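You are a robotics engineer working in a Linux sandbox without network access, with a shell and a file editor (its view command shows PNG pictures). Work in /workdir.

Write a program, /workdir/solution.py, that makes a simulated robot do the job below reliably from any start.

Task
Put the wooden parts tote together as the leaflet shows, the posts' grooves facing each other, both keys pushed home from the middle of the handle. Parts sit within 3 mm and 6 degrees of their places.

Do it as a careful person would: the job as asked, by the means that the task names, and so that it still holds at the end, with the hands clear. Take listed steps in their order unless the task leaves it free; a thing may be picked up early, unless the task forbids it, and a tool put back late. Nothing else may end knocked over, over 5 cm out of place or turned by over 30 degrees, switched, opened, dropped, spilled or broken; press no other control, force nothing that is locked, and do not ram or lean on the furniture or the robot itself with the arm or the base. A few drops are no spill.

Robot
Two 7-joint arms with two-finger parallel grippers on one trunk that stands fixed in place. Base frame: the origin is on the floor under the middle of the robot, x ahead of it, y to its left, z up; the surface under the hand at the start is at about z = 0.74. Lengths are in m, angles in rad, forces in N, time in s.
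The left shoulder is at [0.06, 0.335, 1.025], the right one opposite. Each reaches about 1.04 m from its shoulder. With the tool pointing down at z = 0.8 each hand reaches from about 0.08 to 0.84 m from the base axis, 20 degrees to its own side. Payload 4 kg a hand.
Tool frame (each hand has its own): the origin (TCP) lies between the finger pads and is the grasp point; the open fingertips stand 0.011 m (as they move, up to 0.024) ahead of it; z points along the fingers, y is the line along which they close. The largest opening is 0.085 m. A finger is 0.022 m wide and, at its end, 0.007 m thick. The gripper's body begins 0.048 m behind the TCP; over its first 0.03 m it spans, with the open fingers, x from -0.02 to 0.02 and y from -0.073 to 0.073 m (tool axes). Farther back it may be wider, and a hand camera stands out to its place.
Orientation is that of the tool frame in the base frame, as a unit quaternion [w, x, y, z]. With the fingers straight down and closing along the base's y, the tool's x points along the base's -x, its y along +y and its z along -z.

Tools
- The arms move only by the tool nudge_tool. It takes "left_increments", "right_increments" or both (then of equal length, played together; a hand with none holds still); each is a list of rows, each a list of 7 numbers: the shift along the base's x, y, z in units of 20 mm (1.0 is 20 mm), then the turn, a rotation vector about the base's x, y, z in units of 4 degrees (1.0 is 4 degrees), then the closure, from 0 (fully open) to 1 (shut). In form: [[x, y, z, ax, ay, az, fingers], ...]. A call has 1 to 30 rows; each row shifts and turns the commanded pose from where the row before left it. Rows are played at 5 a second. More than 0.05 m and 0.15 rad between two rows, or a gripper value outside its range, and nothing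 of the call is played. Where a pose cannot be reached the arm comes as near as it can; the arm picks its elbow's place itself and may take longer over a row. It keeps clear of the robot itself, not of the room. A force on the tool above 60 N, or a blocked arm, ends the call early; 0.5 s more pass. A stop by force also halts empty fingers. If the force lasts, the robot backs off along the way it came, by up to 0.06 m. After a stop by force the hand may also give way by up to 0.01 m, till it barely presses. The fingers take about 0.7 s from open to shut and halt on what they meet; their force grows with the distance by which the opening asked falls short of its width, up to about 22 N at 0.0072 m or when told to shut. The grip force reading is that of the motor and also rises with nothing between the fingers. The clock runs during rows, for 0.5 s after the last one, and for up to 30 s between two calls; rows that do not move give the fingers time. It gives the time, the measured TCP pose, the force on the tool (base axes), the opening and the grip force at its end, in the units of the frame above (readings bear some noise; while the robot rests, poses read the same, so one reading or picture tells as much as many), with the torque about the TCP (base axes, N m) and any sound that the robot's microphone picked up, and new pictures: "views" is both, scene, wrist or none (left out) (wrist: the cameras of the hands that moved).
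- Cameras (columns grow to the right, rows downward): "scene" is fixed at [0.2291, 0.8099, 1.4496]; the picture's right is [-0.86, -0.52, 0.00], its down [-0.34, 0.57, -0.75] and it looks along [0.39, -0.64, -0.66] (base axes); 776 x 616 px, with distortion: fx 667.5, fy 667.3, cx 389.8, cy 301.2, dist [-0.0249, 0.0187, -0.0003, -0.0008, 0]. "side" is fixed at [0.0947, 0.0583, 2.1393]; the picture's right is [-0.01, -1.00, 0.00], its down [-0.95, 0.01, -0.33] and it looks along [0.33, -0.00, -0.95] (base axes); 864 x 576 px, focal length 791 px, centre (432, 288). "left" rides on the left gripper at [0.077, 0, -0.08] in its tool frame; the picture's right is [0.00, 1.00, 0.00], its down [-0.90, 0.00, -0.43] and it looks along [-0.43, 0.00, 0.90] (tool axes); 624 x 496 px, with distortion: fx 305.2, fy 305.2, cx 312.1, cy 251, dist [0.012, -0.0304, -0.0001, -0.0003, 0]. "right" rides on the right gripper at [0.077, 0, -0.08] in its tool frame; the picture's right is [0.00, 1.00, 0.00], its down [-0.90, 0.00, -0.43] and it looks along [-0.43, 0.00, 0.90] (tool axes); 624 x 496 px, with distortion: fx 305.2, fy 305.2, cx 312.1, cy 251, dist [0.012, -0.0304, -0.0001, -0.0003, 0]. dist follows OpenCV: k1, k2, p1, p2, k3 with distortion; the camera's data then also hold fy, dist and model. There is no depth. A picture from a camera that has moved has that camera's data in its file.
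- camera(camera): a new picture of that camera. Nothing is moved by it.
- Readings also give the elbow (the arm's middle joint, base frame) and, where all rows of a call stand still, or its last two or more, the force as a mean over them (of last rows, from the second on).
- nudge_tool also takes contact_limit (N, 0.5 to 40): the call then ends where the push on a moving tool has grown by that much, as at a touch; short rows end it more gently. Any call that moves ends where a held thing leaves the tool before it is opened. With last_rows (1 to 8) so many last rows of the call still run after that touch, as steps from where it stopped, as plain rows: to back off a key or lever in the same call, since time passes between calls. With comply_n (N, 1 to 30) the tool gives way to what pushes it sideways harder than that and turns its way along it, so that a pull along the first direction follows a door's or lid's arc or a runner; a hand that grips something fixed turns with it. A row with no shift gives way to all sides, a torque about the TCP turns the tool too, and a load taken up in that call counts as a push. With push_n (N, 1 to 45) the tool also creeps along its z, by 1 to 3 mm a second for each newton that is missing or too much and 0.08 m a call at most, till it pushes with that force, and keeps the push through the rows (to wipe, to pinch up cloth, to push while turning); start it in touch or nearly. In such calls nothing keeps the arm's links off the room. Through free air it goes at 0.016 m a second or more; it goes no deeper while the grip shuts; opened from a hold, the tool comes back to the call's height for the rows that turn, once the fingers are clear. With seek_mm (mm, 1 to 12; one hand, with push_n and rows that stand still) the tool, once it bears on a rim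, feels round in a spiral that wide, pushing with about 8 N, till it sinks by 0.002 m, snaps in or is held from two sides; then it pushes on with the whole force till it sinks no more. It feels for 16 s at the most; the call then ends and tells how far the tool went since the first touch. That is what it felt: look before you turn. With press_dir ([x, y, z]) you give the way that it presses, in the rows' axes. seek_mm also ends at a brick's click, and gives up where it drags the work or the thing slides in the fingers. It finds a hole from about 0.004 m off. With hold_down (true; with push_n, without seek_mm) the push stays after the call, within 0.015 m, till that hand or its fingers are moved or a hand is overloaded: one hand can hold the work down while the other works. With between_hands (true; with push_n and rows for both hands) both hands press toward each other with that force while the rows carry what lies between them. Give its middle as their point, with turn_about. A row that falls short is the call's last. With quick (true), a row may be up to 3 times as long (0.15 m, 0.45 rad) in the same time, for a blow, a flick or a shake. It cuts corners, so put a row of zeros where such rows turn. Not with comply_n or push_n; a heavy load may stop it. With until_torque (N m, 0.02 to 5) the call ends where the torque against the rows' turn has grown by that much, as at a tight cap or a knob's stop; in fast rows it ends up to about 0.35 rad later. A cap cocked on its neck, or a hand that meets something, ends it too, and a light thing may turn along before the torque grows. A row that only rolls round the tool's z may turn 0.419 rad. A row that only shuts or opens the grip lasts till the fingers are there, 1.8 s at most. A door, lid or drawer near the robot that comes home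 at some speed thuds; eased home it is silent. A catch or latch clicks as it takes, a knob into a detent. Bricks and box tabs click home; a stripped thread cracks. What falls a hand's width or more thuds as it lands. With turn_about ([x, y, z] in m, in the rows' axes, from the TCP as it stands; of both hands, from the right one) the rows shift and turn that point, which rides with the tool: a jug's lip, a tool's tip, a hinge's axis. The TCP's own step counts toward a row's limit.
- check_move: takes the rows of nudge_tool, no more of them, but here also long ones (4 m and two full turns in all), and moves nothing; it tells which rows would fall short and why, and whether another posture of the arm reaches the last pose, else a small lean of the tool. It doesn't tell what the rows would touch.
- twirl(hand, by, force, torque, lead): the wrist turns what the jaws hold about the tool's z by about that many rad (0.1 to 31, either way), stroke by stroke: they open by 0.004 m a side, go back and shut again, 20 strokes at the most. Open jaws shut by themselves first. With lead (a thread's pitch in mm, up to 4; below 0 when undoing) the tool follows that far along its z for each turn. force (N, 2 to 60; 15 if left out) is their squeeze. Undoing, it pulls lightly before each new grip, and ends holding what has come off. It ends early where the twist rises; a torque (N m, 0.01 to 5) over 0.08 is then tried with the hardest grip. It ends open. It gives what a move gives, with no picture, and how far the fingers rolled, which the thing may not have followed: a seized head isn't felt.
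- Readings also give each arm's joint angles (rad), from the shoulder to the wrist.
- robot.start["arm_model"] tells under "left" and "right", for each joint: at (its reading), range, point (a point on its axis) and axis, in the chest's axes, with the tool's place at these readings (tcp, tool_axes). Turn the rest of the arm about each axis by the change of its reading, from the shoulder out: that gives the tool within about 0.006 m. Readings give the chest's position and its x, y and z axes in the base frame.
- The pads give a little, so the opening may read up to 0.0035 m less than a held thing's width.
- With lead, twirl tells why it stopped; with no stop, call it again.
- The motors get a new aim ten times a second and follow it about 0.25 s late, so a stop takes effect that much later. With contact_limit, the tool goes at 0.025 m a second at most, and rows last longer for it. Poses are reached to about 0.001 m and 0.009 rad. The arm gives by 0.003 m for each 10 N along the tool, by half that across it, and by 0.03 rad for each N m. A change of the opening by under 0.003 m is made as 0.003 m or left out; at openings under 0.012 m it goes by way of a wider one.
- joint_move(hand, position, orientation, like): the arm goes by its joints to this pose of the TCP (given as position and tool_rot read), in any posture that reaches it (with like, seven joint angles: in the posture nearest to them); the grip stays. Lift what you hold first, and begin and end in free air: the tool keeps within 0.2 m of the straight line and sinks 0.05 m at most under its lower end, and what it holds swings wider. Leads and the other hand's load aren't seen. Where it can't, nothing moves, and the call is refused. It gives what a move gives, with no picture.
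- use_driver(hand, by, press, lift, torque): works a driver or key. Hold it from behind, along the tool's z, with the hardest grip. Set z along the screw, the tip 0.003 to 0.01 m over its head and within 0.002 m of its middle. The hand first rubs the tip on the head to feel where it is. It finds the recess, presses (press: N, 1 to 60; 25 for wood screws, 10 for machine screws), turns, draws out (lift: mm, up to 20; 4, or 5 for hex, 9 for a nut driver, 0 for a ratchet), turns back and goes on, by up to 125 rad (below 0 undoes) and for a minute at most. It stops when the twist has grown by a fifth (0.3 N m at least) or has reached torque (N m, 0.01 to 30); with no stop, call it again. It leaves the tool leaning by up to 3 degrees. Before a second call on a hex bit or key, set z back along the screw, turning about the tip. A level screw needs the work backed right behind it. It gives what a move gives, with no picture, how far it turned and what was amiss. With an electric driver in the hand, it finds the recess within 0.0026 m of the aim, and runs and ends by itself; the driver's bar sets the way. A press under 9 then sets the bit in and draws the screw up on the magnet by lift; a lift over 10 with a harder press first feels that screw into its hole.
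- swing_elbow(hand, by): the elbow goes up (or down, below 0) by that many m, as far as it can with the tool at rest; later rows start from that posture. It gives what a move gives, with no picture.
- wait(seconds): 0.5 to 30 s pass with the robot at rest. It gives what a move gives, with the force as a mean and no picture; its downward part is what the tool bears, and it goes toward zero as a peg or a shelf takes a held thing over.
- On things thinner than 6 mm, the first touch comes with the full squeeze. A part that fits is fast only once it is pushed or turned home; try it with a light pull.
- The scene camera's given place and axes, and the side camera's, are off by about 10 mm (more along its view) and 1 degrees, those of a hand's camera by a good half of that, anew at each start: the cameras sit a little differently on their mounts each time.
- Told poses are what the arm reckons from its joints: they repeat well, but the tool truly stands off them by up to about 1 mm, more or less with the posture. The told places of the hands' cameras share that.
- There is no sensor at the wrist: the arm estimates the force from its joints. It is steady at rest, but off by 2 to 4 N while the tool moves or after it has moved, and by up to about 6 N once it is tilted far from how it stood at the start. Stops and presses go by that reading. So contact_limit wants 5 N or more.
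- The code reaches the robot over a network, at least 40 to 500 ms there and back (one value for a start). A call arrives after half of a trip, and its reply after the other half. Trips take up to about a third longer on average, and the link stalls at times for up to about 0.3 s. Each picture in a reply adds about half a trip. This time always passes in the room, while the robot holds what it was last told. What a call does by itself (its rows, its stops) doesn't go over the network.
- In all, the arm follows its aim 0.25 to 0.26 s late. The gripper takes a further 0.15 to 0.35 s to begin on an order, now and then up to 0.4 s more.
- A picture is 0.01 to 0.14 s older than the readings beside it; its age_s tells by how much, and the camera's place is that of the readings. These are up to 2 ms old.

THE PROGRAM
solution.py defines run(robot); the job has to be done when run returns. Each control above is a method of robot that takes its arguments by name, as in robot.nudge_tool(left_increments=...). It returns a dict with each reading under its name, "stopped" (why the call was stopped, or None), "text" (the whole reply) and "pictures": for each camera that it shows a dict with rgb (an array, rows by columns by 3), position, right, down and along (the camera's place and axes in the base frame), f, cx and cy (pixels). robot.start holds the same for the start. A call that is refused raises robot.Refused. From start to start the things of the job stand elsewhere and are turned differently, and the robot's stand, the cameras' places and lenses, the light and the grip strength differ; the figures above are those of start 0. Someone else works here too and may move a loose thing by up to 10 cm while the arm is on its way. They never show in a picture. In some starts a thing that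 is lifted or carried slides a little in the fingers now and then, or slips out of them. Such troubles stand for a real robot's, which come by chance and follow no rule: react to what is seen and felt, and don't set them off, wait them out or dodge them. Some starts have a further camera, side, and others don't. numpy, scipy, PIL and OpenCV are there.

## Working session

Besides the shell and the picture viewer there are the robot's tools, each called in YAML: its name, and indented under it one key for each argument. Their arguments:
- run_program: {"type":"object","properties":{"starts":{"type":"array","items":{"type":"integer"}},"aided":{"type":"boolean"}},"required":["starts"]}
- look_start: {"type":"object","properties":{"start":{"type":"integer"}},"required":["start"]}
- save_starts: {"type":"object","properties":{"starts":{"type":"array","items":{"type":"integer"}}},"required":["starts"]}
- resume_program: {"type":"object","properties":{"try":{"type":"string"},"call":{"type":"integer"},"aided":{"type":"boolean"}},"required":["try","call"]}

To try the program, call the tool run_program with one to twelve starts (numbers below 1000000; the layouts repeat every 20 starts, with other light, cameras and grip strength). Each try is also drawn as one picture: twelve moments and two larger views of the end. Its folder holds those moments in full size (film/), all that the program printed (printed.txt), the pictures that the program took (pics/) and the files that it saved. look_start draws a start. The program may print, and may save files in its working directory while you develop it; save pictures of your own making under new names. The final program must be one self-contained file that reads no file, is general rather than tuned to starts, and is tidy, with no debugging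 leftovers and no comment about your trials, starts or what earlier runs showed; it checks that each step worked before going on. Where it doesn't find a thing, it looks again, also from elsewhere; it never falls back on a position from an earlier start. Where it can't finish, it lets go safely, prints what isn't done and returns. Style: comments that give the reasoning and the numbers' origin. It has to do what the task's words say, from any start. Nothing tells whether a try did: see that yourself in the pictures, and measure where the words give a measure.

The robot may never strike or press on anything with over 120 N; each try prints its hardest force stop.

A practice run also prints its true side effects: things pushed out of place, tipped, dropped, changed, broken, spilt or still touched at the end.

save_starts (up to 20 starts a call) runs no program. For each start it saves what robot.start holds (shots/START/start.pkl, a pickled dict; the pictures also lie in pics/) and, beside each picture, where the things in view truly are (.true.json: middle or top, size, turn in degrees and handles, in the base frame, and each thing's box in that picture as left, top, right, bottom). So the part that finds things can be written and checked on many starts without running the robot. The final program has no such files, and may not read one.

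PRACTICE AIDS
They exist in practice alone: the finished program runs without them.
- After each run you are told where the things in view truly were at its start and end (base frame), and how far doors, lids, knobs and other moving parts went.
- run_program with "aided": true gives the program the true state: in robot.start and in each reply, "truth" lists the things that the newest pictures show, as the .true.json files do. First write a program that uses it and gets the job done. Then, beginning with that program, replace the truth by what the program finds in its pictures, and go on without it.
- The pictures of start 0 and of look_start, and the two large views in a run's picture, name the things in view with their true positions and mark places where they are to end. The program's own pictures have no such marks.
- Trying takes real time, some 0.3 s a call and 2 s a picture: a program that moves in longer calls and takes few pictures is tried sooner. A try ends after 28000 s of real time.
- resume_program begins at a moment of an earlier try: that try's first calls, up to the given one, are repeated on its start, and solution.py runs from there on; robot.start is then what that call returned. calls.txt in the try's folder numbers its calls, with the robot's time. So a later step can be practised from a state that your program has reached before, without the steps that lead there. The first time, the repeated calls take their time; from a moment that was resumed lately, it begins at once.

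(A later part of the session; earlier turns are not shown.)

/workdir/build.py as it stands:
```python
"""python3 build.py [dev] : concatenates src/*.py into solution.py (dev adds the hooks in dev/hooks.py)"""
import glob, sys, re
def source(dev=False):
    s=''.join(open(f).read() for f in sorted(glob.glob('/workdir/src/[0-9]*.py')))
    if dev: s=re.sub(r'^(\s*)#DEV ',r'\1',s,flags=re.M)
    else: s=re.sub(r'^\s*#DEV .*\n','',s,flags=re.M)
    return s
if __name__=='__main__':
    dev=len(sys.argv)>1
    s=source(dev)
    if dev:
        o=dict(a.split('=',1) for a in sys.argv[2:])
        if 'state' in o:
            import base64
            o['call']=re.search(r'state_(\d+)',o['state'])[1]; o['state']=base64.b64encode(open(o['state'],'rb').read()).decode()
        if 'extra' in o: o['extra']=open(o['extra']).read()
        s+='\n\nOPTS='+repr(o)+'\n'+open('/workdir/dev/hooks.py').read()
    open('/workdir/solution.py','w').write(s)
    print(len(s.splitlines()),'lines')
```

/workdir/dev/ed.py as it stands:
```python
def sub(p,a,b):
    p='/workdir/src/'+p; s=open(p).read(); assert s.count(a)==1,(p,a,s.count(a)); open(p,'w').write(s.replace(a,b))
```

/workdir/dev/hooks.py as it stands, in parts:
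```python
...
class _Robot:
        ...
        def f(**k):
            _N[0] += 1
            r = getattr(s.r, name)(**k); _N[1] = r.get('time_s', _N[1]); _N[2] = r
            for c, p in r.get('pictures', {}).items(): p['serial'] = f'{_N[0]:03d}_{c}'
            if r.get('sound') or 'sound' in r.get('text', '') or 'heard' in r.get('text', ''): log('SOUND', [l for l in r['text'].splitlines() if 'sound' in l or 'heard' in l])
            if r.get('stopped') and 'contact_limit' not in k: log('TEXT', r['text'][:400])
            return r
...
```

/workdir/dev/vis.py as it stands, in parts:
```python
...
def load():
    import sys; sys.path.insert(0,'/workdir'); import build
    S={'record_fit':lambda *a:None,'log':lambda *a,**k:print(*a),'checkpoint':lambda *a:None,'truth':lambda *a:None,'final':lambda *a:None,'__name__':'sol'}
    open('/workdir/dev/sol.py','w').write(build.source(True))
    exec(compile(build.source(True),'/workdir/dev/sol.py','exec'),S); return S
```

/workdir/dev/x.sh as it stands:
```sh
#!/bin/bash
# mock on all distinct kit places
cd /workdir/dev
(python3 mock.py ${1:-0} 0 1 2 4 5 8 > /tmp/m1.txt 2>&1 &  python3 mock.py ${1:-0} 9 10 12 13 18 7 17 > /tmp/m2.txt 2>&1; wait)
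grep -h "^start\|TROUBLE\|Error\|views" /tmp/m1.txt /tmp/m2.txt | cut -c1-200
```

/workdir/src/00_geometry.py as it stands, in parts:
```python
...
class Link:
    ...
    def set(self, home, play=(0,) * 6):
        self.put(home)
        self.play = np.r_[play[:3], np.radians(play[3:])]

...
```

```bash
cd /workdir; cat src/25_loose.py; wc -l /tmp/m3_?.txt
```

```text
def groove_signs(view, things, post):
    """For a post's sides +x, +y, -x and -y: how much the view speaks for a groove (above 0) or against.
    A groove shows as a dark stripe down the side's middle, and as a notch in the shoulder."""
    spots = np.array([(10.9, 0, z) for z in range(6, 92, 5)] + [(8.2, y, POST_TOP) for y in (-1, -0.3, 0.3, 1)])
    normals = np.where(spots[:, 2:] < POST_TOP, X, Z)
    scene, signs = view.scene(things)[0], np.zeros(4)
    for side in range(4):
        pose = inv(view.pose) @ post.pose @ turn(Z, 90 * side)
        points = carry(pose, spots[:, None] + np.outer((0, 7.3, -7.3), Y))
        pixels = view.project(points)
        depth = cast(scene, (points / points[..., 2:]).reshape(-1, 3))[0].reshape(-1, 3)
        usable = (((depth > points[..., 2] - 1) & view.shows(pixels)).all(1) & (norm(pixels[:, 1] - pixels[:, 2], axis=1) > 9)
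                  & ((normals @ pose[:3, :3].T * unit(points[:, 0])).sum(1) < -0.3))
        shade = np.log(sample(view.rgb, pixels).mean(2) + 10)
        # Light that falls off across the side leaves the middle between its flanks; the grain is under 0.1.
        contrast = abs(shade[:, 0] - np.median(shade, axis=1))
        signs[side] = np.clip(contrast / 0.1 - 1, -1, 1)[usable].sum()
    return signs


def read_grooves(views, things, post):
    """Turns a post's model to the quarter that all views of it so far speak for.  Returns whether it had to."""
    signs = post.grooves + sum(groove_signs(view, things, post) for view in views)
    quarter = np.argmax(signs + np.roll(signs, -1))
    post.grooves = np.roll(signs, -quarter)
    #DEV log('  grooves', post.grooves.round(), quarter, level=2)
    if quarter:
        post.links[-1].put(post.links[-1].pose @ turn(Z, 90 * quarter))
    return bool(quarter)


def grooves_known(post):
    """Whether the quarter taken is well ahead of the next best; one side seen in one view counts up to 22."""
    quarters = post.grooves + np.roll(post.grooves, -1)
    return quarters[0] - quarters[1:].max() > 30


def dowel_sign(views, things, solid, pose):
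    """How much speaks for a post's dowel being where a pose has it; the rest of a post is the same end for end.
    About a third of any marks find some edge by chance."""
    shaft = Thing(Kind('shaft', box(0, 0, 21.8, 21.8, 0, POST_TOP).with_edges(), WALNUT), Link(pose))
    dowel = Thing(Kind('dowel', prism([circle(0, 0, 8, 16)], POST_TOP, 107), PALE), Link(pose))
    scene = things + [shaft, dowel]
    found, expected = support(marks_in(views, scene, dowel), scene)[dowel]
    return found - expected / 3 - 20 * (solid.distance(carry(pose, [(0, 0, 103)]), 1)[0] < 0)


# ---------------------------------------------------------------- things that lie loose

STRIDE = 2                            # px between the samples of a picture
GRAIN = 2                             # mm between the samples of a surface
LOOSE_PLAY = (3, 3, 3, 4, 4, 4)       # how well an outline gives a pose


class Sight:
    """What a view shows beyond the things that are known."""

    def __init__(self, view, things):
        self.view = view
        seen = view.colours[::STRIDE, ::STRIDE]
        rays = view.rays(STRIDE * np.argwhere(np.ones_like(seen))[:, ::-1])
        scene, owners = view.scene(things)
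        depth, block, _ = map(np.concatenate, zip(*(cast(scene, some) for some in np.array_split(rays, 16))))
        self.depth, owner = depth.reshape(seen.shape), owners[block].reshape(seen.shape)
        self.behind = carry(view.pose, rays * depth[:, None]).reshape(*seen.shape, 3)
        known = np.array([thing.kind.colour for thing in things] + [UNKNOWN, UNKNOWN])[owner]
        # The leaflet's print has all the parts' colours.
        plain = np.array([thing.kind is not EASEL for thing in things] + [False, True])[owner]
        telling = plain & (view.rgb[::STRIDE, ::STRIDE].max(2) > 30)
        self.news = np.where(telling & (seen != known), seen, UNKNOWN)
        # For each colour of part: 1 where it shows though nothing known has it, and -1 where the known shows.
        # Walnut that blurs into the mat passes for pale wood, and pale wood in deep shade for walnut.
        self.evidence = np.zeros((3, *seen.shape), np.float32)
        for colour in (PALE, WALNUT, BLUE):
            akin = (seen <= WALNUT) & (colour <= WALNUT)
            layer = np.select([self.news == colour, seen == colour, (seen == known) | (seen == MAT), akin], [1, 0.2, -1, 0.7], 0)
            self.evidence[colour] = cv2.GaussianBlur(np.float32(layer * telling), (0, 0), 0.6)

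    def blobs(self, colour):
        """Patches of a colour that nothing known accounts for: the point behind each, and its area in mm2."""
        mask = cv2.morphologyEx(np.uint8(self.news == colour), cv2.MORPH_OPEN, np.ones((3, 3), np.uint8))
        count, labels = cv2.connectedComponents(mask)
        areas = (self.depth * STRIDE / self.view.focal[0]) ** 2
        return [(np.median(self.behind[labels == k], axis=0), areas[labels == k].sum()) for k in range(1, count)]


@functools.cache
def surface(kind):
    """Points on a grid all over a part's surface, and their normals times the area that each stands for."""
    low, high = kind.shape.corners.min((0, 1)), kind.shape.corners.max((0, 1))
    counts = np.ceil((high - low) / GRAIN).astype(int)
    size = (high - low) / counts
    cells = low + size * (np.argwhere(np.ones(counts)) + 0.5)
    inside = np.pad(kind.shape.distance(cells, 1).reshape(counts) <= 0, 1).astype(int)
    points, normals = [], []
    for k, axis in enumerate(np.eye(3)):
        step = np.diff(inside, axis=k)
        points += list(low + size * (np.argwhere(step) - 0.5 + axis / 2))
        normals += list(np.outer(-step[step != 0], axis) * size.prod() / size[k])
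    return np.array(points), np.array(normals)


@functools.cache
def skin(kind):
    """500 of the surface's points that stand for all, with their normals and their colours."""
    points, normals = surface(kind)
    chosen = np.random.default_rng(0).permutation(len(points))[:500]
    dowel = (points[chosen, 2] > POST_TOP + 2) & (kind is POST)
    return points[chosen], normals[chosen] * len(points) / len(chosen), np.where(dowel, PALE, kind.colour)


def likeness(kind, sights, poses, every=1):
    """For each pose: the area of the part's outline that the sights bear out, less what they deny; and its whole area."""
    points, normals, colours = (values[::every] for values in skin(kind))
    score, whole = np.zeros((2, len(poses)))
    for sight in sights:
        seen = inv(sight.view.pose) @ poses
        spots = points @ seen[:, :3, :3].swapaxes(1, 2) + seen[:, None, :3, 3]
        areas = -every * ((normals @ seen[:, :3, :3].swapaxes(1, 2)) * unit(spots)).sum(2).clip(None, 0)
        pixels = sight.view.project(spots)
        u, v = np.moveaxis(np.rint(pixels.clip(0, sight.view.size - STRIDE) / STRIDE).astype(int), -1, 0)
        areas *= sight.view.shows(pixels) & (spots[..., 2] < sight.depth[v, u] + 2)
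        score += (areas * sight.evidence[colours, v, u]).sum(1)
        whole += areas.sum(1)
    return score, whole


def resting_turns():
    """Each of a block's six faces downward, the underside first."""
    return [SAME, turn(X, 90), turn(Y, 90), turn(Y, -90), turn(X, -90), turn(X, 180)]


def outline_poses(kind, sights, solid, near):
    """Poses at which a part's outline fills a patch near a point, without sinking into the solid.  For each
    face that may lie downward, and for leaning poses, a family of guesses is shaken ever more gently;
    each keeps what improves it, and the worst drop out.  The families' winners come back, the best first."""
    random = np.random.default_rng(0)
    corners = kind.shape.corners.reshape(-1, 3)
    middle, length = (corners.min(0) + corners.max(0)) / 2, np.ptp(corners, axis=0).max()
    probes = skin(kind)[0][:24]
    guesses = [turn(Z, yaw) @ rest for rest in resting_turns() for yaw in range(0, 360, 20)]
    guesses += [twist(np.r_[0, 0, 0, v]) for v in Rotation.random(36, random).as_rotvec()]
    poses = np.array([shift(*near + Z * (1 - carry(guess, corners - middle)[:, 2].min())) @ guess for guess in guesses])
    families, tries = len(poses) // 18, 24
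    for k, spread in enumerate(np.geomspace(0.2, 0.008, 24)):
        # At first a guess keeps its face down.
        moves = random.normal(size=(len(poses) * tries, 6)) * spread * (length, length, length / 2, 1, 1, 1)
        moves *= random.random(moves.shape) < (0.9, 0.9, *[0.4 * (k > 3)] * 3, 0.6)
        moves[::tries] = 0
        shaken = np.repeat(poses, tries, 0)
        shaken[:, :3, :3] = Rotation.from_rotvec(moves[:, 3:]).as_matrix() @ shaken[:, :3, :3]
        shaken[:, :3, 3] += moves[:, :3]
        placed = shaken @ shift(*-middle)
        score, whole = likeness(kind, sights, placed, 4 if k < 10 else 2)
        sunk = -solid.distance((probes @ placed[:, :3, :3].swapaxes(1, 2) + placed[:, None, :3, 3]).reshape(-1, 3), 0)
        score = (score - 0.5 * whole.mean() * sunk.reshape(len(placed), -1).mean(1)).reshape(-1, tries)
        size = len(poses) // families
        best = (np.argsort(-score.max(1).reshape(families, size))[:, :max(2, size - 1 - (size > 8))]
                + size * np.arange(families)[:, None]).ravel()
        poses, scores = shaken[tries * best + score[best].argmax(1)], score[best].max(1)
    return [poses[k] @ shift(*-middle) for k in np.argsort(-scores) if scores[k] > 0.7 * scores.max()]


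class Strokes:
    """The straight edges in a view that have a colour to one side, and that nothing known accounts for."""

    def __init__(self, view, things, colour):
        self.view = view
        ends = cv2.createLineSegmentDetector().detect(np.uint8(view.rgb.mean(2)))[0].reshape(-1, 2, 2)
        ends = ends[norm(ends[:, 1] - ends[:, 0], axis=1) > 8]
        normals = unit(ends[:, 1] - ends[:, 0])[:, None, ::-1] * (-1, 1)
        spots = np.linspace(ends[:, 0], ends[:, 1], 9, axis=1)
        marks = Marks(view, things)
        distance, k = cKDTree(np.r_[marks.pixels, [(-99, -99)]]).query(spots, range(1, 5))
        k = k.clip(None, len(marks.pixels) - 1)
        known = ((distance < 5) & (abs(((marks.pixels[k] - spots[:, :, None]) * marks.normals[k]).sum(3)) < 1.5)
                 & (abs((marks.normals[k] * normals[:, None]).sum(3)) > 0.98)).any(2)
        tinted = np.maximum(*((sample(np.uint8(view.colours), spots + 2.5 * side * normals, cv2.INTER_NEAREST) == colour).mean(1)
                              for side in SIGNS))
        self.ends = ends[(known.mean(1) < 0.7) & (tinted > 0.5)]
        self.rays = view.rays(self.ends.reshape(-1, 2)).reshape(-1, 2, 3) @ view.pose[:3, :3].T
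        # For each of twelve directions: how far each pixel is from a stroke that runs that way, give or take 15 degrees.
        layers = np.ones((12, *view.size[::-1]), np.uint8)
        for (a, b), slant in zip(np.rint(self.ends).astype(int), self.slant(self.ends[:, 1] - self.ends[:, 0])):
            for layer in (int(slant), int(slant) + 1):
                cv2.line(layers[layer % 12], a.tolist(), b.tolist(), 0)
        self.distance = np.array([cv2.distanceTransform(layer, cv2.DIST_L2, 3) for layer in layers])

    @staticmethod
    def slant(spans):
        return np.degrees(np.arctan2(spans[..., 1], spans[..., 0])) % 180 / 15

    def backing(self, points, directions, reach):
        """From 0 to 1, how near points on edges in the room come to strokes that run their way."""
        eye = self.view.pose
        points, directions = (points - eye[:3, 3]) @ eye[:3, :3], directions @ eye[:3, :3]
        pixels = self.view.project(points)
        layer = np.rint(self.slant(directions[..., :2] * points[..., 2:] - points[..., :2] * directions[..., 2:])).astype(int) % 12
        u, v = np.moveaxis(np.rint(pixels.clip(0, self.view.size - 1)).astype(int), -1, 0)
        return (1 - self.distance[layer, v, u] / reach).clip(0) * self.view.shows(pixels)


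def edges_in_room(strokes, solid, near, radius):
    """The ends of the plainest edges that strokes of several views agree on.  Shadows, grain and print
    lie on the solid's own surface, and are left out."""
    found = []
    for one, other in itertools.permutations(strokes, 2):
        eye, planes = one.view.pose[:3, 3], unit(np.cross(other.rays[:, 0], other.rays[:, 1]))
        depths = (planes @ (other.view.pose[:3, 3] - eye)) / (one.rays @ planes.T + 1e-9)
        ends = eye + (one.rays[:, :, None] * depths[..., None]).swapaxes(1, 2)
        # Two planes that are within 12 degrees of each other don't fix a line.
        crossing = abs(unit(np.cross(one.rays[:, 0], one.rays[:, 1])) @ planes.T) < 0.98
        ends = ends[crossing & (norm(ends - near, axis=3) < radius).all(2)]
        spots = np.linspace(ends[:, 0], ends[:, 1], 7, axis=1)
        backing = np.array([view.backing(spots, ends[:, 1:] - ends[:, :1], 3).mean(1) for view in strokes])
        for k in np.flatnonzero((backing > 0.45).sum(0) >= min(3, len(strokes))):
            if np.median(solid.distance(spots[k], 5)) > 2.5 and spots[k, :, 2].min() > TABLE_Z + 2:
                found.append(((backing[:, k].sum() - 1.3) * norm(ends[k, 1] - ends[k, 0]), ends[k]))
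    chosen = []
    for _, ends in sorted(found, key=lambda entry: -entry[0]):
        if all(min(norm(ends - other), norm(ends[::-1] - other)) > 8 for other in chosen):
            chosen.append(ends)
    return chosen[:24]


def edge_poses(kind, views, things, solid, near):
    """Poses at which a part's edges fall on strokes, the best first; this also finds pale wood on pale wood.
    Each of its longer edges is laid along each edge in the room, end to end, and the part is turned about it."""
    strokes = [Strokes(view, things, kind.colour) for view in views]
    edges = kind.shape.edges
    lengths = norm(edges[:, 1] - edges[:, 0], axis=1)
    share, k = np.modf(np.interp(np.arange(0.5, 80) / 80, np.cumsum(np.r_[0, lengths]) / lengths.sum(), np.arange(len(edges) + 1)))
    directions = np.diff(edges[k.astype(int)], axis=1)[:, 0]
    points = edges[k.astype(int), 0] + share[:, None] * directions

    def along(a, b):
        return frame(a, (0.3, 0.5, 0.8), b - a)

    def scores(poses, every, reach):
        turns = poses[:, :3, :3].swapaxes(1, 2)
        return sum(view.backing(points[::every] @ turns + poses[:, None, :3, 3], directions[::every] @ turns, reach).sum(1)
                   for view in strokes)

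    spins, poses = np.array([turn(Z, angle) for angle in range(0, 360, 6)]), []
    for ends in edges_in_room(strokes, solid, near, lengths.max() + 120):
        fitting = edges[lengths > max(norm(ends[1] - ends[0]) - 8, lengths.max() / 5)]
        laid = np.array([inv(along(*edge[::way])) for edge in fitting for way in SIGNS]).reshape(-1, 1, 4, 4)
        guesses = np.concatenate([(along(*ends[::way]) @ spins @ laid).reshape(-1, 4, 4) for way in SIGNS])
        poses += list(guesses[np.argsort(-scores(guesses, 3, 7))[:30]])
    return [poses[k] for k in np.argsort(-scores(np.reshape(poses, (-1, 4, 4)), 1, 5))]


def distinct(kind, poses):
    """The poses, less those at which a part fills about the same room as at an earlier one."""
    corners, earlier = kind.shape.corners.reshape(-1, 3), []
    for pose in poses:
        if all(tree.query(carry(pose, corners))[0].max() > 4 for tree in earlier):
            earlier.append(cKDTree(carry(pose, corners)))
            yield pose


def settle(part, views, things, solid):
    """Fits a guess at a part's pose to the views."""
    fit(views, things + [part], (5, 4), only=part)
    # A fit would leave a long part too far along itself, or a panel off by its thickness.
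    slides = np.concatenate([np.outer(np.arange(-24, 25), np.r_[axis, 0, 0, 0]) for axis in (X, Y, Z)])
    part.own.put(part.own.pose @ twist(vote(views, things + [part], part, slides)[0]))
    fit(views, things + [part], (3, 2), only=part)
    if part.kind is POST:
        flips = SAME, turn(Y, 180, POST_TOP / 2 * Z)
        part.own.put(part.own.pose @ max(flips, key=lambda flip: dowel_sign(views, things, solid, part.pose @ flip)))
        read_grooves(views, things + [part], part)
    fit(views, things + [part], (2, 1.5), only=part)


def locate(kind, views, things, near, anchor, patch=True):
    """A part of a kind that lies near a point, as a Thing on the anchor link, or None.  Its edges give a few poses,
    and so does its outline if there is a patch of its colour at the point.  Each is fitted and then judged."""
    #DEV record_fit(views, things, (kind, near), 'locate')
    sights, solid = [Sight(view, things) for view in views], join(*(thing.solid for thing in things))
    poses = list(itertools.islice(distinct(kind, edge_poses(kind, views, things, solid, near)), 5))
    points, normals = surface(kind)
    best = 0, None
    for pose in distinct(kind, poses + (outline_poses(kind, sights, solid, near) if patch else [])):
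        if kind in (SIDE, RAIL, HANDLE) and pose[2, 2] < 0:
            # These are the same either side up.
            pose = pose @ turn(Y, 180, middle_of(kind))
        part = Thing(kind, anchor, Link(inv(anchor.pose) @ pose, LOOSE_PLAY))
        settle(part, views, things, solid)
        found = support(marks_in(views, things + [part], part), things + [part])[part].found
        share = borne_out(views, things + [part], part)
        (score,), (whole,) = likeness(kind, sights, part.pose[None])
        sunk = (solid.distance(carry(part.pose, points - 2.5 * unit(normals)), 1) < 0).mean()
        #DEV log('    candidate', carry(inv(anchor.pose) @ part.pose, middle_of(kind)).round(1), 'up', part.pose[2, :3].round(2), 'heading', round(angle_about(Z, X, part.pose[:3, 1] * (1, 1, 0))), 'edges', round(found), round(share, 2), 'outline', round(score / (whole + 1), 2), 'sunk', round(sunk, 2), level=2)
        #DEV CANDS.append((part.pose, found, share, score, whole, sunk, len(poses))) if 'CANDS' in globals() else None
        if found > 25 and share > 0.55 and score > 0.1 * whole and sunk < 0.25:
            best = max(best, (found * share ** 3 * (1 + score / whole) * (1 - 3 * sunk), part), key=lambda entry: entry[0])
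    return best[1]
  41 /tmp/m3_0.txt
  41 /tmp/m3_1.txt
  82 total
```

```bash
cd /workdir; while pgrep -f m3.py >/dev/null; do sleep 5; done; cat /tmp/m3_?.txt | sort -n | awk '{for(i=1;i<=NF;i++) if($i=="err") e=$(i+1); if (e=="None" || e+0>2.5) print }'; cat /tmp/m3_?.txt | wc -l
```

```text
0 014_start32 107 tote post err 999 best 999 n 5 t 3
7 015_start41 1016 locate handle err 999 best 999 n 15 t 10
8 015_start41 1117 locate handle err 999 best 999 n 10 t 7
12 015_start41 982 tote handle err 999 best 999 n 5 t 5
29 015_start42 350 tote end panel err None best 272.2 n 5 t 7
30 015_start42 886 tote side panel err None best 4.3 n 5 t 6
49 015_start52 1770 locate top rail err 6.6 best 0.9 n 14 t 13
64 015_start53 1456 locate handle err 999 best 999 n 11 t 14
73 015_start57 255 locate post err 8.0 best 4.0 n 6 t 7
80 015_start57 420 tote post err 10.4 best 10.2 n 5 t 4
85 015_start58 1072 locate side panel err None best 0.8 n 13 t 8
88 015_start58 2200 locate top rail err None best 18.3 n 15 t 8
91 015_start58 2666 locate handle err 999 best 999 n 11 t 9
95 015_start58 798 tote top rail err None best 1.7 n 5 t 4
101 017_start40 171 tote post err None best 201.8 n 5 t 3
102 017_start40 368 tote post err 3.5 best 3.3 n 5 t 5
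103 017_start40 638 tote side panel err None best 176.4 n 5 t 4
104 017_start40 817 tote short divider err 41.2 best 40.5 n 5 t 5
105 017_start40 1154 tote short divider err 999 best 999 n 5 t 4
108 017_start45 123 tote post err None best 276.8 n 5 t 4
109 017_start48 184 locate post err 3.1 best 3.1 n 16 t 10
112 017_start48 444 tote end panel err 999 best 999 n 5 t 6
113 017_start49 265 tote long divider err 999 best 999 n 5 t 5
115 017_start52 256 tote long divider err 999 best 999 n 5 t 5
116 017_start53 288 locate long divider err None best 11.4 n 9 t 6
119 017_start53 593 locate end panel err 98.1 best 29.8 n 17 t 8
126 017_start58 252 locate post err 4.1 best 1.6 n 15 t 11
142 017_start59 961 tote short divider err None best 194.6 n 5 t 5
143 017_start59 1336 tote handle err 999 best 999 n 5 t 5
144
```

```bash
cd /workdir/dev; cat m5.py; python3 m5.py 49 73 85 88 116 119 126 104 95 2>&1 | cut -c1-150
```

```text
import pickle,sys,numpy as np
np.set_printoptions(suppress=True,legacy='1.25')
res=sorted(pickle.load(open('/tmp/res0.pkl','rb'))+pickle.load(open('/tmp/res1.pkl','rb')),key=lambda r:r[0])
for idx,run,n,typ,name,C in res:
    if str(idx) in sys.argv:
        print(idx,run,n,typ,name)
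        for c in sorted(C,key=lambda c:-c[1]**2/max(c[2],1))[:4]: print('   err',c[0],'edges',round(c[1]),round(c[2]),round(c[1]/max(c[2],1),2),'outline',round(c[3]/max(c[4],1),2),'sunk',c[5],c[-1][:3,3].round(),c[-1][2,:3].round(2))
49 015_start52 1770 locate top rail
   err 6.6 edges 411 1 411.19 outline 0.58 sunk 0.0 [722.  24. 760.] [0.69 0.01 0.72]
   err 0.9 edges 401 1 401.01 outline 0.62 sunk 0.0 [725.  23. 755.] [0.68 0.07 0.73]
   err 0.9 edges 399 1 399.45 outline 0.62 sunk 0.0 [725.  23. 755.] [0.68 0.07 0.73]
   err 1.3 edges 393 1 393.0 outline 0.6 sunk 0.0 [725.  22. 756.] [0.7  0.04 0.71]
73 015_start57 255 locate post
   err 13.3 edges 95 0 95.06 outline -0.22 sunk 0.38314304902619206 [ 327. -363.  753.] [ 0.03 -0.45  0.89]
   err 8.0 edges 90 1 89.94 outline 0.59 sunk 0.06480859637340497 [ 331. -284.  753.] [0.19 0.14 0.97]
   err 8.0 edges 88 1 87.84 outline 0.59 sunk 0.06413700470114171 [ 331. -284.  753.] [0.19 0.14 0.97]
   err 4.0 edges 83 1 82.67 outline 0.42 sunk 0.04063129617192747 [ 339. -290.  755.] [ 0.2  -0.2   0.96]
85 015_start58 1072 locate side panel
   err 0.8 edges 594 1 594.14 outline 0.95 sunk 0.28902714932126694 [391. 108. 767.] [ 0.98 -0.02  0.19]
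   err 0.9 edges 592 1 591.5 outline 0.97 sunk 0.2895927601809955 [391. 108. 767.] [-0.98  0.02  0.18]
   err 0.8 edges 591 1 591.12 outline 0.96 sunk 0.2894796380090498 [468.  98. 781.] [ 0.98  0.02 -0.19]
   err 0.8 edges 591 1 590.98 outline 0.95 sunk 0.2891402714932127 [391. 108. 767.] [ 0.98 -0.02  0.19]
88 015_start58 2200 locate top rail
   err 65.9 edges 313 0 313.43 outline 0.44 sunk 0.15362840967575914 [592. 222. 778.] [0.04 0.07 1.  ]
   err 33.4 edges 293 0 292.88 outline 0.68 sunk 0.15182707153885744 [589. 123. 785.] [ 0.02 -0.07  1.  ]
   err 34.7 edges 292 0 291.54 outline 0.67 sunk 0.15337107565620176 [589. 122. 785.] [-0.   -0.07  1.  ]
   err 34.7 edges 291 0 290.69 outline 0.67 sunk 0.15388574369531652 [589. 122. 785.] [-0.   -0.07  1.  ]
95 015_start58 798 tote top rail
   err 1.7 edges 359 1 358.54 outline 0.75 sunk 0.2537313432835821 [575.  69. 853.] [-0.  0.  1.]
   err 1.7 edges 356 1 355.82 outline 0.75 sunk 0.25398867730313945 [575.  69. 853.] [-0.  0.  1.]
   err 1.7 edges 354 1 354.07 outline 0.75 sunk 0.25398867730313945 [575.  69. 853.] [-0.  0.  1.]
   err 17.7 edges 331 0 331.29 outline 0.65 sunk 0.20689655172413793 [575.  52. 853.] [ 0. -0.  1.]
104 017_start40 817 tote short divider
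   err 41.2 edges 185 1 184.86 outline 0.4 sunk 0.0035551041137633316 [595.  69. 820.] [-0.   -0.61  0.79]
   err 41.0 edges 185 1 184.74 outline 0.4 sunk 0.0035551041137633316 [595.  69. 819.] [-0.   -0.61  0.79]
   err 41.2 edges 184 1 184.41 outline 0.4 sunk 0.004062976130015236 [595.  69. 820.] [-0.   -0.61  0.79]
   err 41.1 edges 183 1 183.4 outline 0.38 sunk 0.003809040121889284 [595.  69. 819.] [0.   0.61 0.79]
116 017_start53 288 locate long divider
   err 11.4 edges 182 0 182.37 outline 0.83 sunk 0.09712520150456744 [606. 239. 765.] [ 0.99 -0.08 -0.1 ]
   err 176.3 edges 171 0 171.0 outline 0.09 sunk 0.0 [455. 260. 887.] [-0.75 -0.57 -0.33]
   err 205.3 edges 135 0 135.03 outline -0.06 sunk 0.0 [454. 222. 955.] [ 0.97 -0.19  0.11]
   err 16.0 edges 133 0 133.49 outline 0.81 sunk 0.19707146695325095 [609. 245. 762.] [ 0.99  0.06 -0.12]
119 017_start53 593 locate end panel
   err 52.4 edges 297 0 296.51 outline 0.48 sunk 0.025658248253627083 [629. 127. 759.] [ 0.73 -0.26  0.64]
   err 105.0 edges 292 0 292.14 outline 0.36 sunk 0.0 [678. 206. 834.] [ 0.48 -0.84  0.26]
   err 98.1 edges 264 1 263.87 outline 0.78 sunk 0.0 [725. 178. 909.] [-0.51  0.28 -0.81]
   err 35.5 edges 240 0 239.81 outline 0.59 sunk 0.0 [640.   7. 805.] [ 0.69  0.72 -0.02]
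126 017_start58 252 locate post
   err 4.1 edges 261 1 260.52 outline 0.92 sunk 0.1480859637340497 [452. -51. 780.] [-0.98  0.2  -0.01]
   err 16.9 edges 226 1 226.28 outline 0.91 sunk 0.29919408999328406 [518.  12. 777.] [-1.   -0.06  0.02]
   err 16.0 edges 201 1 200.92 outline 0.91 sunk 0.2427803895231699 [519.  12. 780.] [ 0.09 -1.   -0.04]
   err 16.0 edges 191 1 190.86 outline 0.95 sunk 0.45097380792478176 [449. -43. 737.] [-0.68  0.18  0.71]
```

```bash
cd /workdir/dev; cat > m6.py <<'EOF'
import pickle,sys,numpy as np
res=sorted(pickle.load(open('/tmp/res0.pkl','rb'))+pickle.load(open('/tmp/res1.pkl','rb')),key=lambda r:r[0])
def choose(C,f):
    b=(0,None)
    for c in C:
        err,found,share,score,whole,sunk=c[:6]
        v=f(found,share,score/max(whole,1),sunk)
        if v>b[0]: b=(v,err)
    return b[1]
fs={'now':lambda f,s,o,k:(f>25 and s>.55 and o>.1 and k<.25)*f*s**3*(1+o)*(1-3*k),
 'exp4':lambda f,s,o,k:(f>25 and s>.55 and o>.1)*f*s**3*(1+o)*np.exp(-4*k),
 'exp4 gate':lambda f,s,o,k:(f>25 and s>.55+max(k-0.15,0) and o>.1)*f*s**3*(1+o)*np.exp(-4*k),
 'lin2':lambda f,s,o,k:(f>25 and s>.55+k/2 and o>.1)*f*s**3*(1+o)*(1-2*k),
 }
for idx,run,n,typ,name,C in res:
    r=[choose(C,f) for f in fs.values()]
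    if len(set(r))>1: print(idx,run,n,typ,name,r)
for idx,run,n,typ,name,C in res:
    if str(idx) in sys.argv:
        print(idx,run,n,typ,name)
        for c in sorted(C,key=lambda c:-c[1]*c[2]**3)[:4]: print('   err',c[0],'edges',round(c[1]),round(c[2],2),'outline',round(c[3]/max(c[4],1),2),'sunk',round(c[5],2),c[-1][:3,3].round(),c[-1][2,:3].round(2))
EOF
python3 m6.py 49 73 85 88 116 119 104 126; grep -n "^ *10[67][0-9] .*\(candidate\|FOUND\|TRUTH found\)" ../runs/015_start58/log.txt | cut -c1-220 | head -30
```

```text
30 015_start42 886 tote side panel [None, np.float64(4.3), np.float64(4.3), np.float64(4.3)]
85 015_start58 1072 locate side panel [None, np.float64(0.8), np.float64(0.8), np.float64(0.8)]
95 015_start58 798 tote top rail [None, np.float64(1.7), np.float64(1.7), np.float64(1.7)]
102 017_start40 368 tote post [np.float64(3.5), np.float64(3.5), np.float64(3.5), None]
49 015_start52 1770 locate top rail
   err 6.6 edges 411 0.64 outline 0.58 sunk 0.0 [722.  24. 760.] [0.69 0.01 0.72]
   err 0.9 edges 399 0.64 outline 0.62 sunk 0.0 [725.  23. 755.] [0.68 0.07 0.73]
   err 0.9 edges 401 0.64 outline 0.62 sunk 0.0 [725.  23. 755.] [0.68 0.07 0.73]
   err 1.3 edges 393 0.53 outline 0.6 sunk 0.0 [725.  22. 756.] [0.7  0.04 0.71]
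73 015_start57 255 locate post
   err 8.0 edges 90 0.73 outline 0.59 sunk 0.06 [ 331. -284.  753.] [0.19 0.14 0.97]
   err 8.0 edges 88 0.72 outline 0.59 sunk 0.06 [ 331. -284.  753.] [0.19 0.14 0.97]
   err 6.8 edges 77 0.65 outline 0.61 sunk 0.05 [ 332. -285.  754.] [ 0.13 -0.2   0.97]
   err 4.0 edges 83 0.59 outline 0.42 sunk 0.04 [ 339. -290.  755.] [ 0.2  -0.2   0.96]
85 015_start58 1072 locate side panel
   err 0.8 edges 594 0.88 outline 0.95 sunk 0.29 [391. 108. 767.] [ 0.98 -0.02  0.19]
   err 0.8 edges 591 0.87 outline 0.95 sunk 0.29 [391. 108. 767.] [ 0.98 -0.02  0.19]
   err 0.8 edges 591 0.87 outline 0.96 sunk 0.29 [468.  98. 781.] [ 0.98  0.02 -0.19]
   err 0.9 edges 592 0.87 outline 0.97 sunk 0.29 [391. 108. 767.] [-0.98  0.02  0.18]
88 015_start58 2200 locate top rail
   err 18.3 edges 157 0.24 outline 0.69 sunk 0.03 [594. 150. 801.] [-0.62  0.36  0.69]
   err 65.9 edges 313 0.19 outline 0.44 sunk 0.15 [592. 222. 778.] [0.04 0.07 1.  ]
   err 69.1 edges 103 0.27 outline 0.59 sunk 0.07 [648. 135. 752.] [-0.04 -0.    1.  ]
   err 34.8 edges 290 0.18 outline 0.67 sunk 0.15 [589. 122. 785.] [-0.02 -0.07  1.  ]
104 017_start40 817 tote short divider
   err 41.2 edges 185 0.91 outline 0.4 sunk 0.0 [595.  69. 820.] [-0.   -0.61  0.79]
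   err 41.0 edges 185 0.91 outline 0.4 sunk 0.0 [595.  69. 819.] [-0.   -0.61  0.79]
   err 41.1 edges 183 0.91 outline 0.38 sunk 0.0 [595.  69. 819.] [0.   0.61 0.79]
   err 41.2 edges 184 0.91 outline 0.4 sunk 0.0 [595.  69. 820.] [-0.   -0.61  0.79]
116 017_start53 288 locate long divider
   err 11.4 edges 182 0.47 outline 0.83 sunk 0.1 [606. 239. 765.] [ 0.99 -0.08 -0.1 ]
   err 176.3 edges 171 0.4 outline 0.09 sunk 0.0 [455. 260. 887.] [-0.75 -0.57 -0.33]
   err 16.0 edges 133 0.31 outline 0.81 sunk 0.2 [609. 245. 762.] [ 0.99  0.06 -0.12]
   err 205.3 edges 135 0.3 outline -0.06 sunk 0.0 [454. 222. 955.] [ 0.97 -0.19  0.11]
119 017_start53 593 locate end panel
   err 98.1 edges 264 0.6 outline 0.78 sunk 0.0 [725. 178. 909.] [-0.51  0.28 -0.81]
   err 52.4 edges 297 0.48 outline 0.48 sunk 0.03 [629. 127. 759.] [ 0.73 -0.26  0.64]
   err 105.0 edges 292 0.4 outline 0.36 sunk 0.0 [678. 206. 834.] [ 0.48 -0.84  0.26]
   err 119.1 edges 185 0.44 outline 0.04 sunk 0.0 [686. 206. 840.] [ 0.48 -0.82  0.31]
126 017_start58 252 locate post
   err 4.1 edges 261 0.83 outline 0.92 sunk 0.15 [452. -51. 780.] [-0.98  0.2  -0.01]
   err 16.0 edges 201 0.83 outline 0.91 sunk 0.24 [519.  12. 780.] [ 0.09 -1.   -0.04]
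   err 16.9 edges 226 0.8 outline 0.91 sunk 0.3 [518.  12. 777.] [-1.   -0.06  0.02]
   err 4.6 edges 161 0.86 outline 0.94 sunk 0.22 [453. -51. 777.] [-1.    0.03  0.03]
1447:1072 1577.3     candidate [-123.1   38.2   12.4] up [ 0.98 -0.02  0.19] heading -97 edges 592 676 outline 41750 44132
1448:1072 1577.3     candidate [-123.1   38.2   12.4] up [-0.98  0.02  0.19] heading 83 edges 592 676 outline 47235 48791
1449:1072 1577.3     candidate [-123.1   38.2   12.5] up [-0.98  0.02  0.19] heading 83 edges 590 676 outline 47272 48826
1450:1072 1577.3     candidate [-46.3  28.7  27.2] up [ 0.98  0.02 -0.19] heading 83 edges 594 681 outline 41859 43799
1451:1072 1577.3     candidate [-120.2   38.3    3.1] up [-0.75  0.08  0.65] heading 85 edges 188 700 outline 42120 48177
1452:1072 1577.3     candidate [-123.2   38.1   12.5] up [ 0.98 -0.02  0.19] heading -97 edges 501 619 outline 41787 44391
1453:1072 1577.3     candidate [-123.3   38.2   12.9] up [-0.98  0.02  0.18] heading 83 edges 480 571 outline 47263 48800
1454:1072 1577.3     candidate [-120.2   36.3    2.8] up [0.86 0.01 0.52] heading -94 edges 127 738 outline 40176 46206
1455:1072 1577.3     candidate [-120.4   38.3    2.4] up [-0.78  0.08  0.62] heading 85 edges 176 672 outline 44040 49270
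1456:1072 1577.3 FOUND side panel [-84.7  33.4  19.8] up [-0.98  0.02  0.19] heading 83
1457:1072 1577.3 TRUTH found {'name': 'grooved post', 'centre': [0.458, -0.016, 0.813], 'size': [0.022, 0.022, 0.107], 'yaw': -10.0, 'tilt': 3, 'foot_top_z': [0.759, 0.867]}
1458:1072 1577.3 TRUTH found {'name': 'grooved post', 'centre': [0.476, 0.314, 0.765], 'size': [0.022, 0.022, 0.107], 'yaw': -3.0, 'tilt': 90, 'foot_top_z': [0.754, 0.776]}
1459:1072 1577.3 TRUTH found {'name': 'grooved post', 'centre': [0.66, 0.201, 0.755], 'size': [0.022, 0.022, 0.107], 'yaw': 0.0, 'tilt': 90, 'foot_top_z': [0.74, 0.77]}
1460:1072 1577.3 TRUTH found {'name': 'grooved post', 'centre': [0.579, -0.035, 0.819], 'size': [0.022, 0.022, 0.107], 'yaw': 80.0, 'tilt': 0, 'foot_top_z': [0.765, 0.873]}
1461:1072 1577.3 TRUTH found {'name': 'long divider', 'centre': [0.535, 0.078, 0.806], 'size': [0.203, 0.006, 0.066], 'yaw': 80.0, 'tilt': 3, 'foot_top_z': [0.77, 0.842]}
1462:1072 1577.3 TRUTH found {'name': 'tall end panel', 'centre': [0.594, 0.193, 0.793], 'size': [0.109, 0.006, 0.17], 'yaw': 8.0, 'tilt': 66, 'foot_top_z': [0.753, 0.833]}
1463:1072 1577.3 TRUTH found {'name': 'side panel', 'centre': [0.43, 0.104, 0.774], 'size': [0.199, 0.006, 0.079], 'yaw': -97.0, 'tilt': 101, 'foot_top_z': [0.761, 0.786]}
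1464:1072 1577.3 TRUTH found {'name': 'top rail', 'centre': [0.61, 0.061, 0.84], 'size': [0.236, 0.022, 0.009], 'yaw': -108.0, 'tilt': 15, 'foot_top_z': [0.805, 0.875]}
1465:1072 1577.3 TRUTH found {'name': 'handle key', 'centre': [0.464, -0.234, 0.762], 'size': [0.038, 0.016, 0.016], 'yaw': 178.0, 'tilt': 0, 'foot_top_z': [0.754, 0.77]}
1466:1072 1577.3 TRUTH found {'name': 'tall end panel', 'centre': [0.515, -0.026, 0.861], 'size': [0.109, 0.006, 0.17], 'yaw': -9.0, 'tilt': 3, 'foot_top_z': [0.774, 0.948]}
1467:1072 1577.3 TRUTH found {'name': 'side panel', 'centre': [0.64, 0.068, 0.774], 'size': [0.199, 0.006, 0.079], 'yaw': -97.0, 'tilt': 122, 'foot_top_z': [0.745, 0.802]}
1468:1072 1577.3 TRUTH found {'name': 'top rail', 'centre': [0.402, 0.093, 0.758], 'size': [0.236, 0.022, 0.009], 'yaw': 92.0, 'tilt': 180, 'foot_top_z': [0.754, 0.763]}
1469:1072 1577.3 TRUTH found {'name': 'handle key', 'centre': [0.486, -0.305, 0.762], 'size': [0.038, 0.016, 0.016], 'yaw': 0.0, 'tilt': 0, 'foot_top_z': [0.754, 0.77]}
1470:1072 1577.3 TRUTH found {'name': 'short divider', 'centre': [0.535, 0.078, 0.809], 'size': [0.113, 0.006, 0.06], 'yaw': -11.0, 'tilt': 3, 'foot_top_z': [0.777, 0.842]}
1471:1072 1577.3 TRUTH found {'name': 'short divider', 'centre': [0.527, 0.028, 0.808], 'size': [0.113, 0.006, 0.06], 'yaw': -10.0, 'tilt': 3, 'foot_top_z': [0.775, 0.84]}
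1472:1072 1577.3 TRUTH found {'name': 'short divider', 'centre': [0.544, 0.128, 0.811], 'size': [0.113, 0.006, 0.06], 'yaw': 163.0, 'tilt': 3, 'foot_top_z': [0.779, 0.843]}
```

```bash
cd /workdir/dev; python3 - <<'EOF'
from ed import sub
sub('25_loose.py', """        if found > 25 and share > 0.55 and score > 0.1 * whole and sunk < 0.25:
            best = max(best, (found * share ** 3 * (1 + score / whole) * (1 - 3 * sunk), part), key=lambda entry: entry[0])
""", """        # A pose that sinks into other things needs plainer edges; it isn't ruled out, as these may have been knocked aside.
        if found > 25 and share > max(0.55, 0.4 + sunk) and score > 0.1 * whole:
            best = max(best, (found * share ** 3 * (1 + score / whole) * np.exp(-4 * sunk), part), key=lambda entry: entry[0])
""")
EOF
time ./x.sh
```

```text
start 0 [615. 120.] ok calls 967 rows 3381 pics 182 cpu 45
start 1 [615.  20.] ok calls 723 rows 3297 pics 181 cpu 43
start 2 [565. -30.] ok calls 729 rows 3402 pics 181 cpu 42
start 4 [465. -30.] ok calls 697 rows 3301 pics 181 cpu 42
start 5 [565.  20.] ok calls 790 rows 3530 pics 182 cpu 47
start 8 [665.  20.] ok calls 775 rows 3575 pics 182 cpu 47
start 9 [515.  20.] ok calls 709 rows 3298 pics 181 cpu 43
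start 10 [615. -30.] ok calls 716 rows 3347 pics 181 cpu 42
start 12 [565.  70.] ok calls 793 rows 3461 pics 182 cpu 48
start 13 [465.  20.] ok calls 814 rows 3670 pics 182 cpu 48
start 18 [515.  70.] ok calls 758 rows 3381 pics 181 cpu 42
start 7 [465. -30.] ok calls 699 rows 3284 pics 181 cpu 43
start 17 [465.  20.] ok calls 791 rows 3664 pics 181 cpu 33
real	5m0.186s
user	9m29.324s
sys	0m1.197s
```

```bash
cd /workdir; python3 build.py dev extra=dev/x_dragtest.py
```

```text
2551 lines
```

run_program:
  starts: [59,28,31,26]
  aided: true

```text
start 59: the program ran to its end; ended at 1232 s after 677 calls; force stops 0; side effects: none; picture: runs/018_start59/film.png
truly, at the start (base frame, m): grooved post middle [0.385, -0.12, 0.807], turned -90.0 degrees; grooved post middle [0.385, -0.18, 0.807], turned 0.0 degrees; grooved post middle [0.385, -0.24, 0.807], turned -90.0 degrees; grooved post middle [0.385, -0.3, 0.807], turned 180.0 degrees; long divider middle [0.615, 0.355, 0.787], turned -90.0 degrees; tall end panel middle [0.615, -0.135, 0.839], turned -90.0 degrees; side panel middle [0.56, 0.355, 0.793], turned -90.0 degrees; top rail middle [0.435, 0.355, 0.766], turned -90.0 degrees; handle key middle [0.341, -0.235, 0.762], turned 145.0 degrees; tall end panel middle [0.615, -0.275, 0.839], turned -90.0 degrees; side panel middle [0.505, 0.355, 0.793], turned -90.0 degrees; top rail middle [0.375, 0.355, 0.766], turned -90.0 degrees; handle key middle [0.395, -0.347, 0.753], turned 28.0 degrees; short divider middle [0.55, -0.135, 0.784], turned -90.0 degrees; short divider middle [0.55, -0.275, 0.784], turned -90.0 degrees; short divider middle [0.485, -0.135, 0.784], turned -90.0 degrees
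truly, at the end (base frame, m): grooved post middle [0.385, -0.12, 0.807], turned -90.0 degrees; grooved post middle [0.385, -0.18, 0.807], turned 0.0 degrees; grooved post middle [0.385, -0.24, 0.807], turned -90.0 degrees; grooved post middle [0.385, -0.3, 0.807], turned 180.0 degrees; long divider middle [0.615, 0.355, 0.787], turned -90.0 degrees; tall end panel middle [0.615, -0.135, 0.839], turned -90.0 degrees; side panel middle [0.56, 0.355, 0.793], turned -90.0 degrees; top rail middle [0.435, 0.355, 0.766], turned -90.0 degrees; handle key middle [0.341, -0.235, 0.762], turned 145.0 degrees; tall end panel middle [0.615, -0.275, 0.839], turned -90.0 degrees; side panel middle [0.578, 0.628, 0.743], turned 180.0 degrees; top rail middle [0.375, 0.355, 0.766], turned -90.0 degrees; handle key middle [0.399, -0.348, 0.748], turned 26.0 degrees; short divider middle [0.55, -0.135, 0.784], turned -90.0 degrees; short divider middle [0.55, -0.275, 0.784], turned -90.0 degrees; short divider middle [0.485, -0.135, 0.784], turned -90.0 degrees
Not set in: post, post, post, post, long divider, end panel, end panel, side panel, side panel, short divider, short divider, short divider, top rail, top rail, handle, key, key

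start 28: the program ran to its end; ended at 816 s after 484 calls; force stops 0; side effects: none; picture: runs/018_start28/film.png
truly, at the start (base frame, m): grooved post middle [0.535, -0.17, 0.807], turned -90.0 degrees; grooved post middle [0.535, -0.23, 0.807], turned 0.0 degrees; grooved post middle [0.535, -0.29, 0.807], turned -90.0 degrees; grooved post middle [0.535, -0.35, 0.807], turned -180.0 degrees; long divider middle [0.765, 0.305, 0.787], turned -90.0 degrees; tall end panel middle [0.765, -0.185, 0.839], turned -90.0 degrees; side panel middle [0.71, 0.305, 0.793], turned -90.0 degrees; top rail middle [0.585, 0.305, 0.766], turned -90.0 degrees; handle key middle [0.636, -0.295, 0.762], turned 0.0 degrees; tall end panel middle [0.765, -0.325, 0.839], turned -90.0 degrees; side panel middle [0.655, 0.305, 0.793], turned -90.0 degrees; top rail middle [0.525, 0.305, 0.766], turned -90.0 degrees; handle key middle [0.494, -0.4, 0.757], turned 139.0 degrees; short divider middle [0.7, -0.185, 0.784], turned -90.0 degrees; short divider middle [0.7, -0.325, 0.784], turned -90.0 degrees; short divider middle [0.635, -0.185, 0.784], turned -90.0 degrees
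truly, at the end (base frame, m): grooved post middle [0.535, -0.17, 0.807], turned -90.0 degrees; grooved post middle [0.535, -0.23, 0.807], turned 0.0 degrees; grooved post middle [0.528, -0.271, 0.808], turned -90.0 degrees; grooved post middle [0.625, -0.36, 0.807], turned 90.0 degrees; long divider middle [0.765, 0.305, 0.787], turned -90.0 degrees; tall end panel middle [0.765, -0.185, 0.839], turned -90.0 degrees; side panel middle [0.71, 0.305, 0.793], turned -90.0 degrees; top rail middle [0.585, 0.305, 0.766], turned -90.0 degrees; handle key middle [0.584, -0.294, 0.762], turned 0.0 degrees; tall end panel middle [0.765, -0.325, 0.839], turned -90.0 degrees; side panel middle [0.655, 0.305, 0.793], turned -90.0 degrees; top rail middle [0.525, 0.305, 0.766], turned -90.0 degrees; handle key middle [0.49, -0.485, 0.748], turned 135.0 degrees; short divider middle [0.7, -0.185, 0.784], turned -90.0 degrees; short divider middle [0.7, -0.325, 0.784], turned -90.0 degrees; short divider middle [0.635, -0.185, 0.784], turned -90.0 degrees
Not set in: post, post, post, post, long divider, end panel, end panel, side panel, side panel, short divider, short divider, short divider, top rail, top rail, handle, key, key

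start 31: the program ran to its end; ended at 752 s after 396 calls; force stops 0; side effects: none; picture: runs/018_start31/film.png
truly, at the start (base frame, m): grooved post middle [0.435, -0.22, 0.807], turned -90.0 degrees; grooved post middle [0.435, -0.28, 0.807], turned 0.0 degrees; grooved post middle [0.435, -0.34, 0.807], turned -90.0 degrees; grooved post middle [0.435, -0.4, 0.807], turned -180.0 degrees; long divider middle [0.665, 0.255, 0.787], turned -90.0 degrees; tall end panel middle [0.665, -0.235, 0.839], turned -90.0 degrees; side panel middle [0.61, 0.255, 0.793], turned -90.0 degrees; top rail middle [0.485, 0.255, 0.766], turned -90.0 degrees; handle key middle [0.498, -0.331, 0.762], turned 56.0 degrees; tall end panel middle [0.665, -0.375, 0.839], turned -90.0 degrees; side panel middle [0.555, 0.255, 0.793], turned -90.0 degrees; top rail middle [0.425, 0.255, 0.766], turned -90.0 degrees; handle key middle [0.488, -0.448, 0.748], turned 4.0 degrees; short divider middle [0.6, -0.235, 0.784], turned -90.0 degrees; short divider middle [0.6, -0.375, 0.784], turned -90.0 degrees; short divider middle [0.535, -0.235, 0.784], turned -90.0 degrees
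truly, at the end (base frame, m): grooved post middle [0.435, -0.22, 0.807], turned -90.0 degrees; grooved post middle [0.435, -0.28, 0.807], turned 0.0 degrees; grooved post middle [0.435, -0.34, 0.807], turned -90.0 degrees; grooved post middle [0.435, -0.4, 0.807], turned -180.0 degrees; long divider middle [0.665, 0.255, 0.787], turned -90.0 degrees; tall end panel middle [0.665, -0.235, 0.839], turned -90.0 degrees; side panel middle [0.61, 0.255, 0.793], turned -90.0 degrees; top rail middle [0.485, 0.255, 0.766], turned -90.0 degrees; handle key middle [0.483, -0.351, 0.773], turned 46.0 degrees; tall end panel middle [0.665, -0.375, 0.839], turned -90.0 degrees; side panel middle [0.626, 0.491, 0.779], turned -180.0 degrees; top rail middle [0.382, 0.461, 0.744], turned -6.0 degrees; handle key middle [0.441, -0.448, 0.748], turned 3.0 degrees; short divider middle [0.6, -0.235, 0.784], turned -90.0 degrees; short divider middle [0.6, -0.375, 0.784], turned -90.0 degrees; short divider middle [0.535, -0.235, 0.784], turned -90.0 degrees
Not set in: post, post, post, post, long divider, end panel, end panel, side panel, side panel, short divider, short divider, short divider, top rail, top rail, handle, key, key

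start 26: the program ran to its end; ended at 653 s after 413 calls; force stops 0; side effects: none; picture: runs/018_start26/film.png
truly, at the start (base frame, m): grooved post middle [0.485, -0.07, 0.807], turned -90.0 degrees; grooved post middle [0.485, -0.13, 0.807], turned 0.0 degrees; grooved post middle [0.485, -0.19, 0.807], turned -90.0 degrees; grooved post middle [0.485, -0.25, 0.807], turned -180.0 degrees; long divider middle [0.715, 0.405, 0.787], turned -90.0 degrees; tall end panel middle [0.715, -0.085, 0.839], turned -90.0 degrees; side panel middle [0.66, 0.405, 0.793], turned -90.0 degrees; top rail middle [0.535, 0.405, 0.766], turned -90.0 degrees; handle key middle [0.559, -0.174, 0.762], turned -131.0 degrees; tall end panel middle [0.715, -0.225, 0.839], turned -90.0 degrees; side panel middle [0.605, 0.405, 0.793], turned -90.0 degrees; top rail middle [0.475, 0.405, 0.766], turned -90.0 degrees; handle key middle [0.561, -0.291, 0.762], turned -45.0 degrees; short divider middle [0.65, -0.085, 0.784], turned -90.0 degrees; short divider middle [0.65, -0.225, 0.784], turned -90.0 degrees; short divider middle [0.585, -0.085, 0.784], turned -90.0 degrees
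truly, at the end (base frame, m): grooved post middle [0.485, -0.07, 0.807], turned -90.0 degrees; grooved post middle [0.485, -0.13, 0.807], turned 0.0 degrees; grooved post middle [0.485, -0.19, 0.807], turned -90.0 degrees; grooved post middle [0.517, -0.235, 0.773], turned 90.0 degrees; long divider middle [0.715, 0.405, 0.787], turned -90.0 degrees; tall end panel middle [0.715, -0.085, 0.839], turned -90.0 degrees; side panel middle [0.66, 0.405, 0.793], turned -90.0 degrees; top rail middle [0.535, 0.405, 0.766], turned -90.0 degrees; handle key middle [0.547, -0.168, 0.761], turned -116.0 degrees; tall end panel middle [0.551, -0.112, 0.79], turned -177.0 degrees; side panel middle [0.605, 0.405, 0.793], turned -90.0 degrees; top rail middle [0.475, 0.405, 0.766], turned -90.0 degrees; handle key middle [0.558, -0.304, 0.755], turned -52.0 degrees; short divider middle [0.65, -0.085, 0.784], turned -90.0 degrees; short divider middle [0.65, -0.225, 0.784], turned -90.0 degrees; short divider middle [0.588, -0.083, 0.784], turned -90.0 degrees
Not set in: post, post, post, post, long divider, end panel, end panel, side panel, side panel, short divider, short divider, short divider, top rail, top rail, handle, key, key
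```

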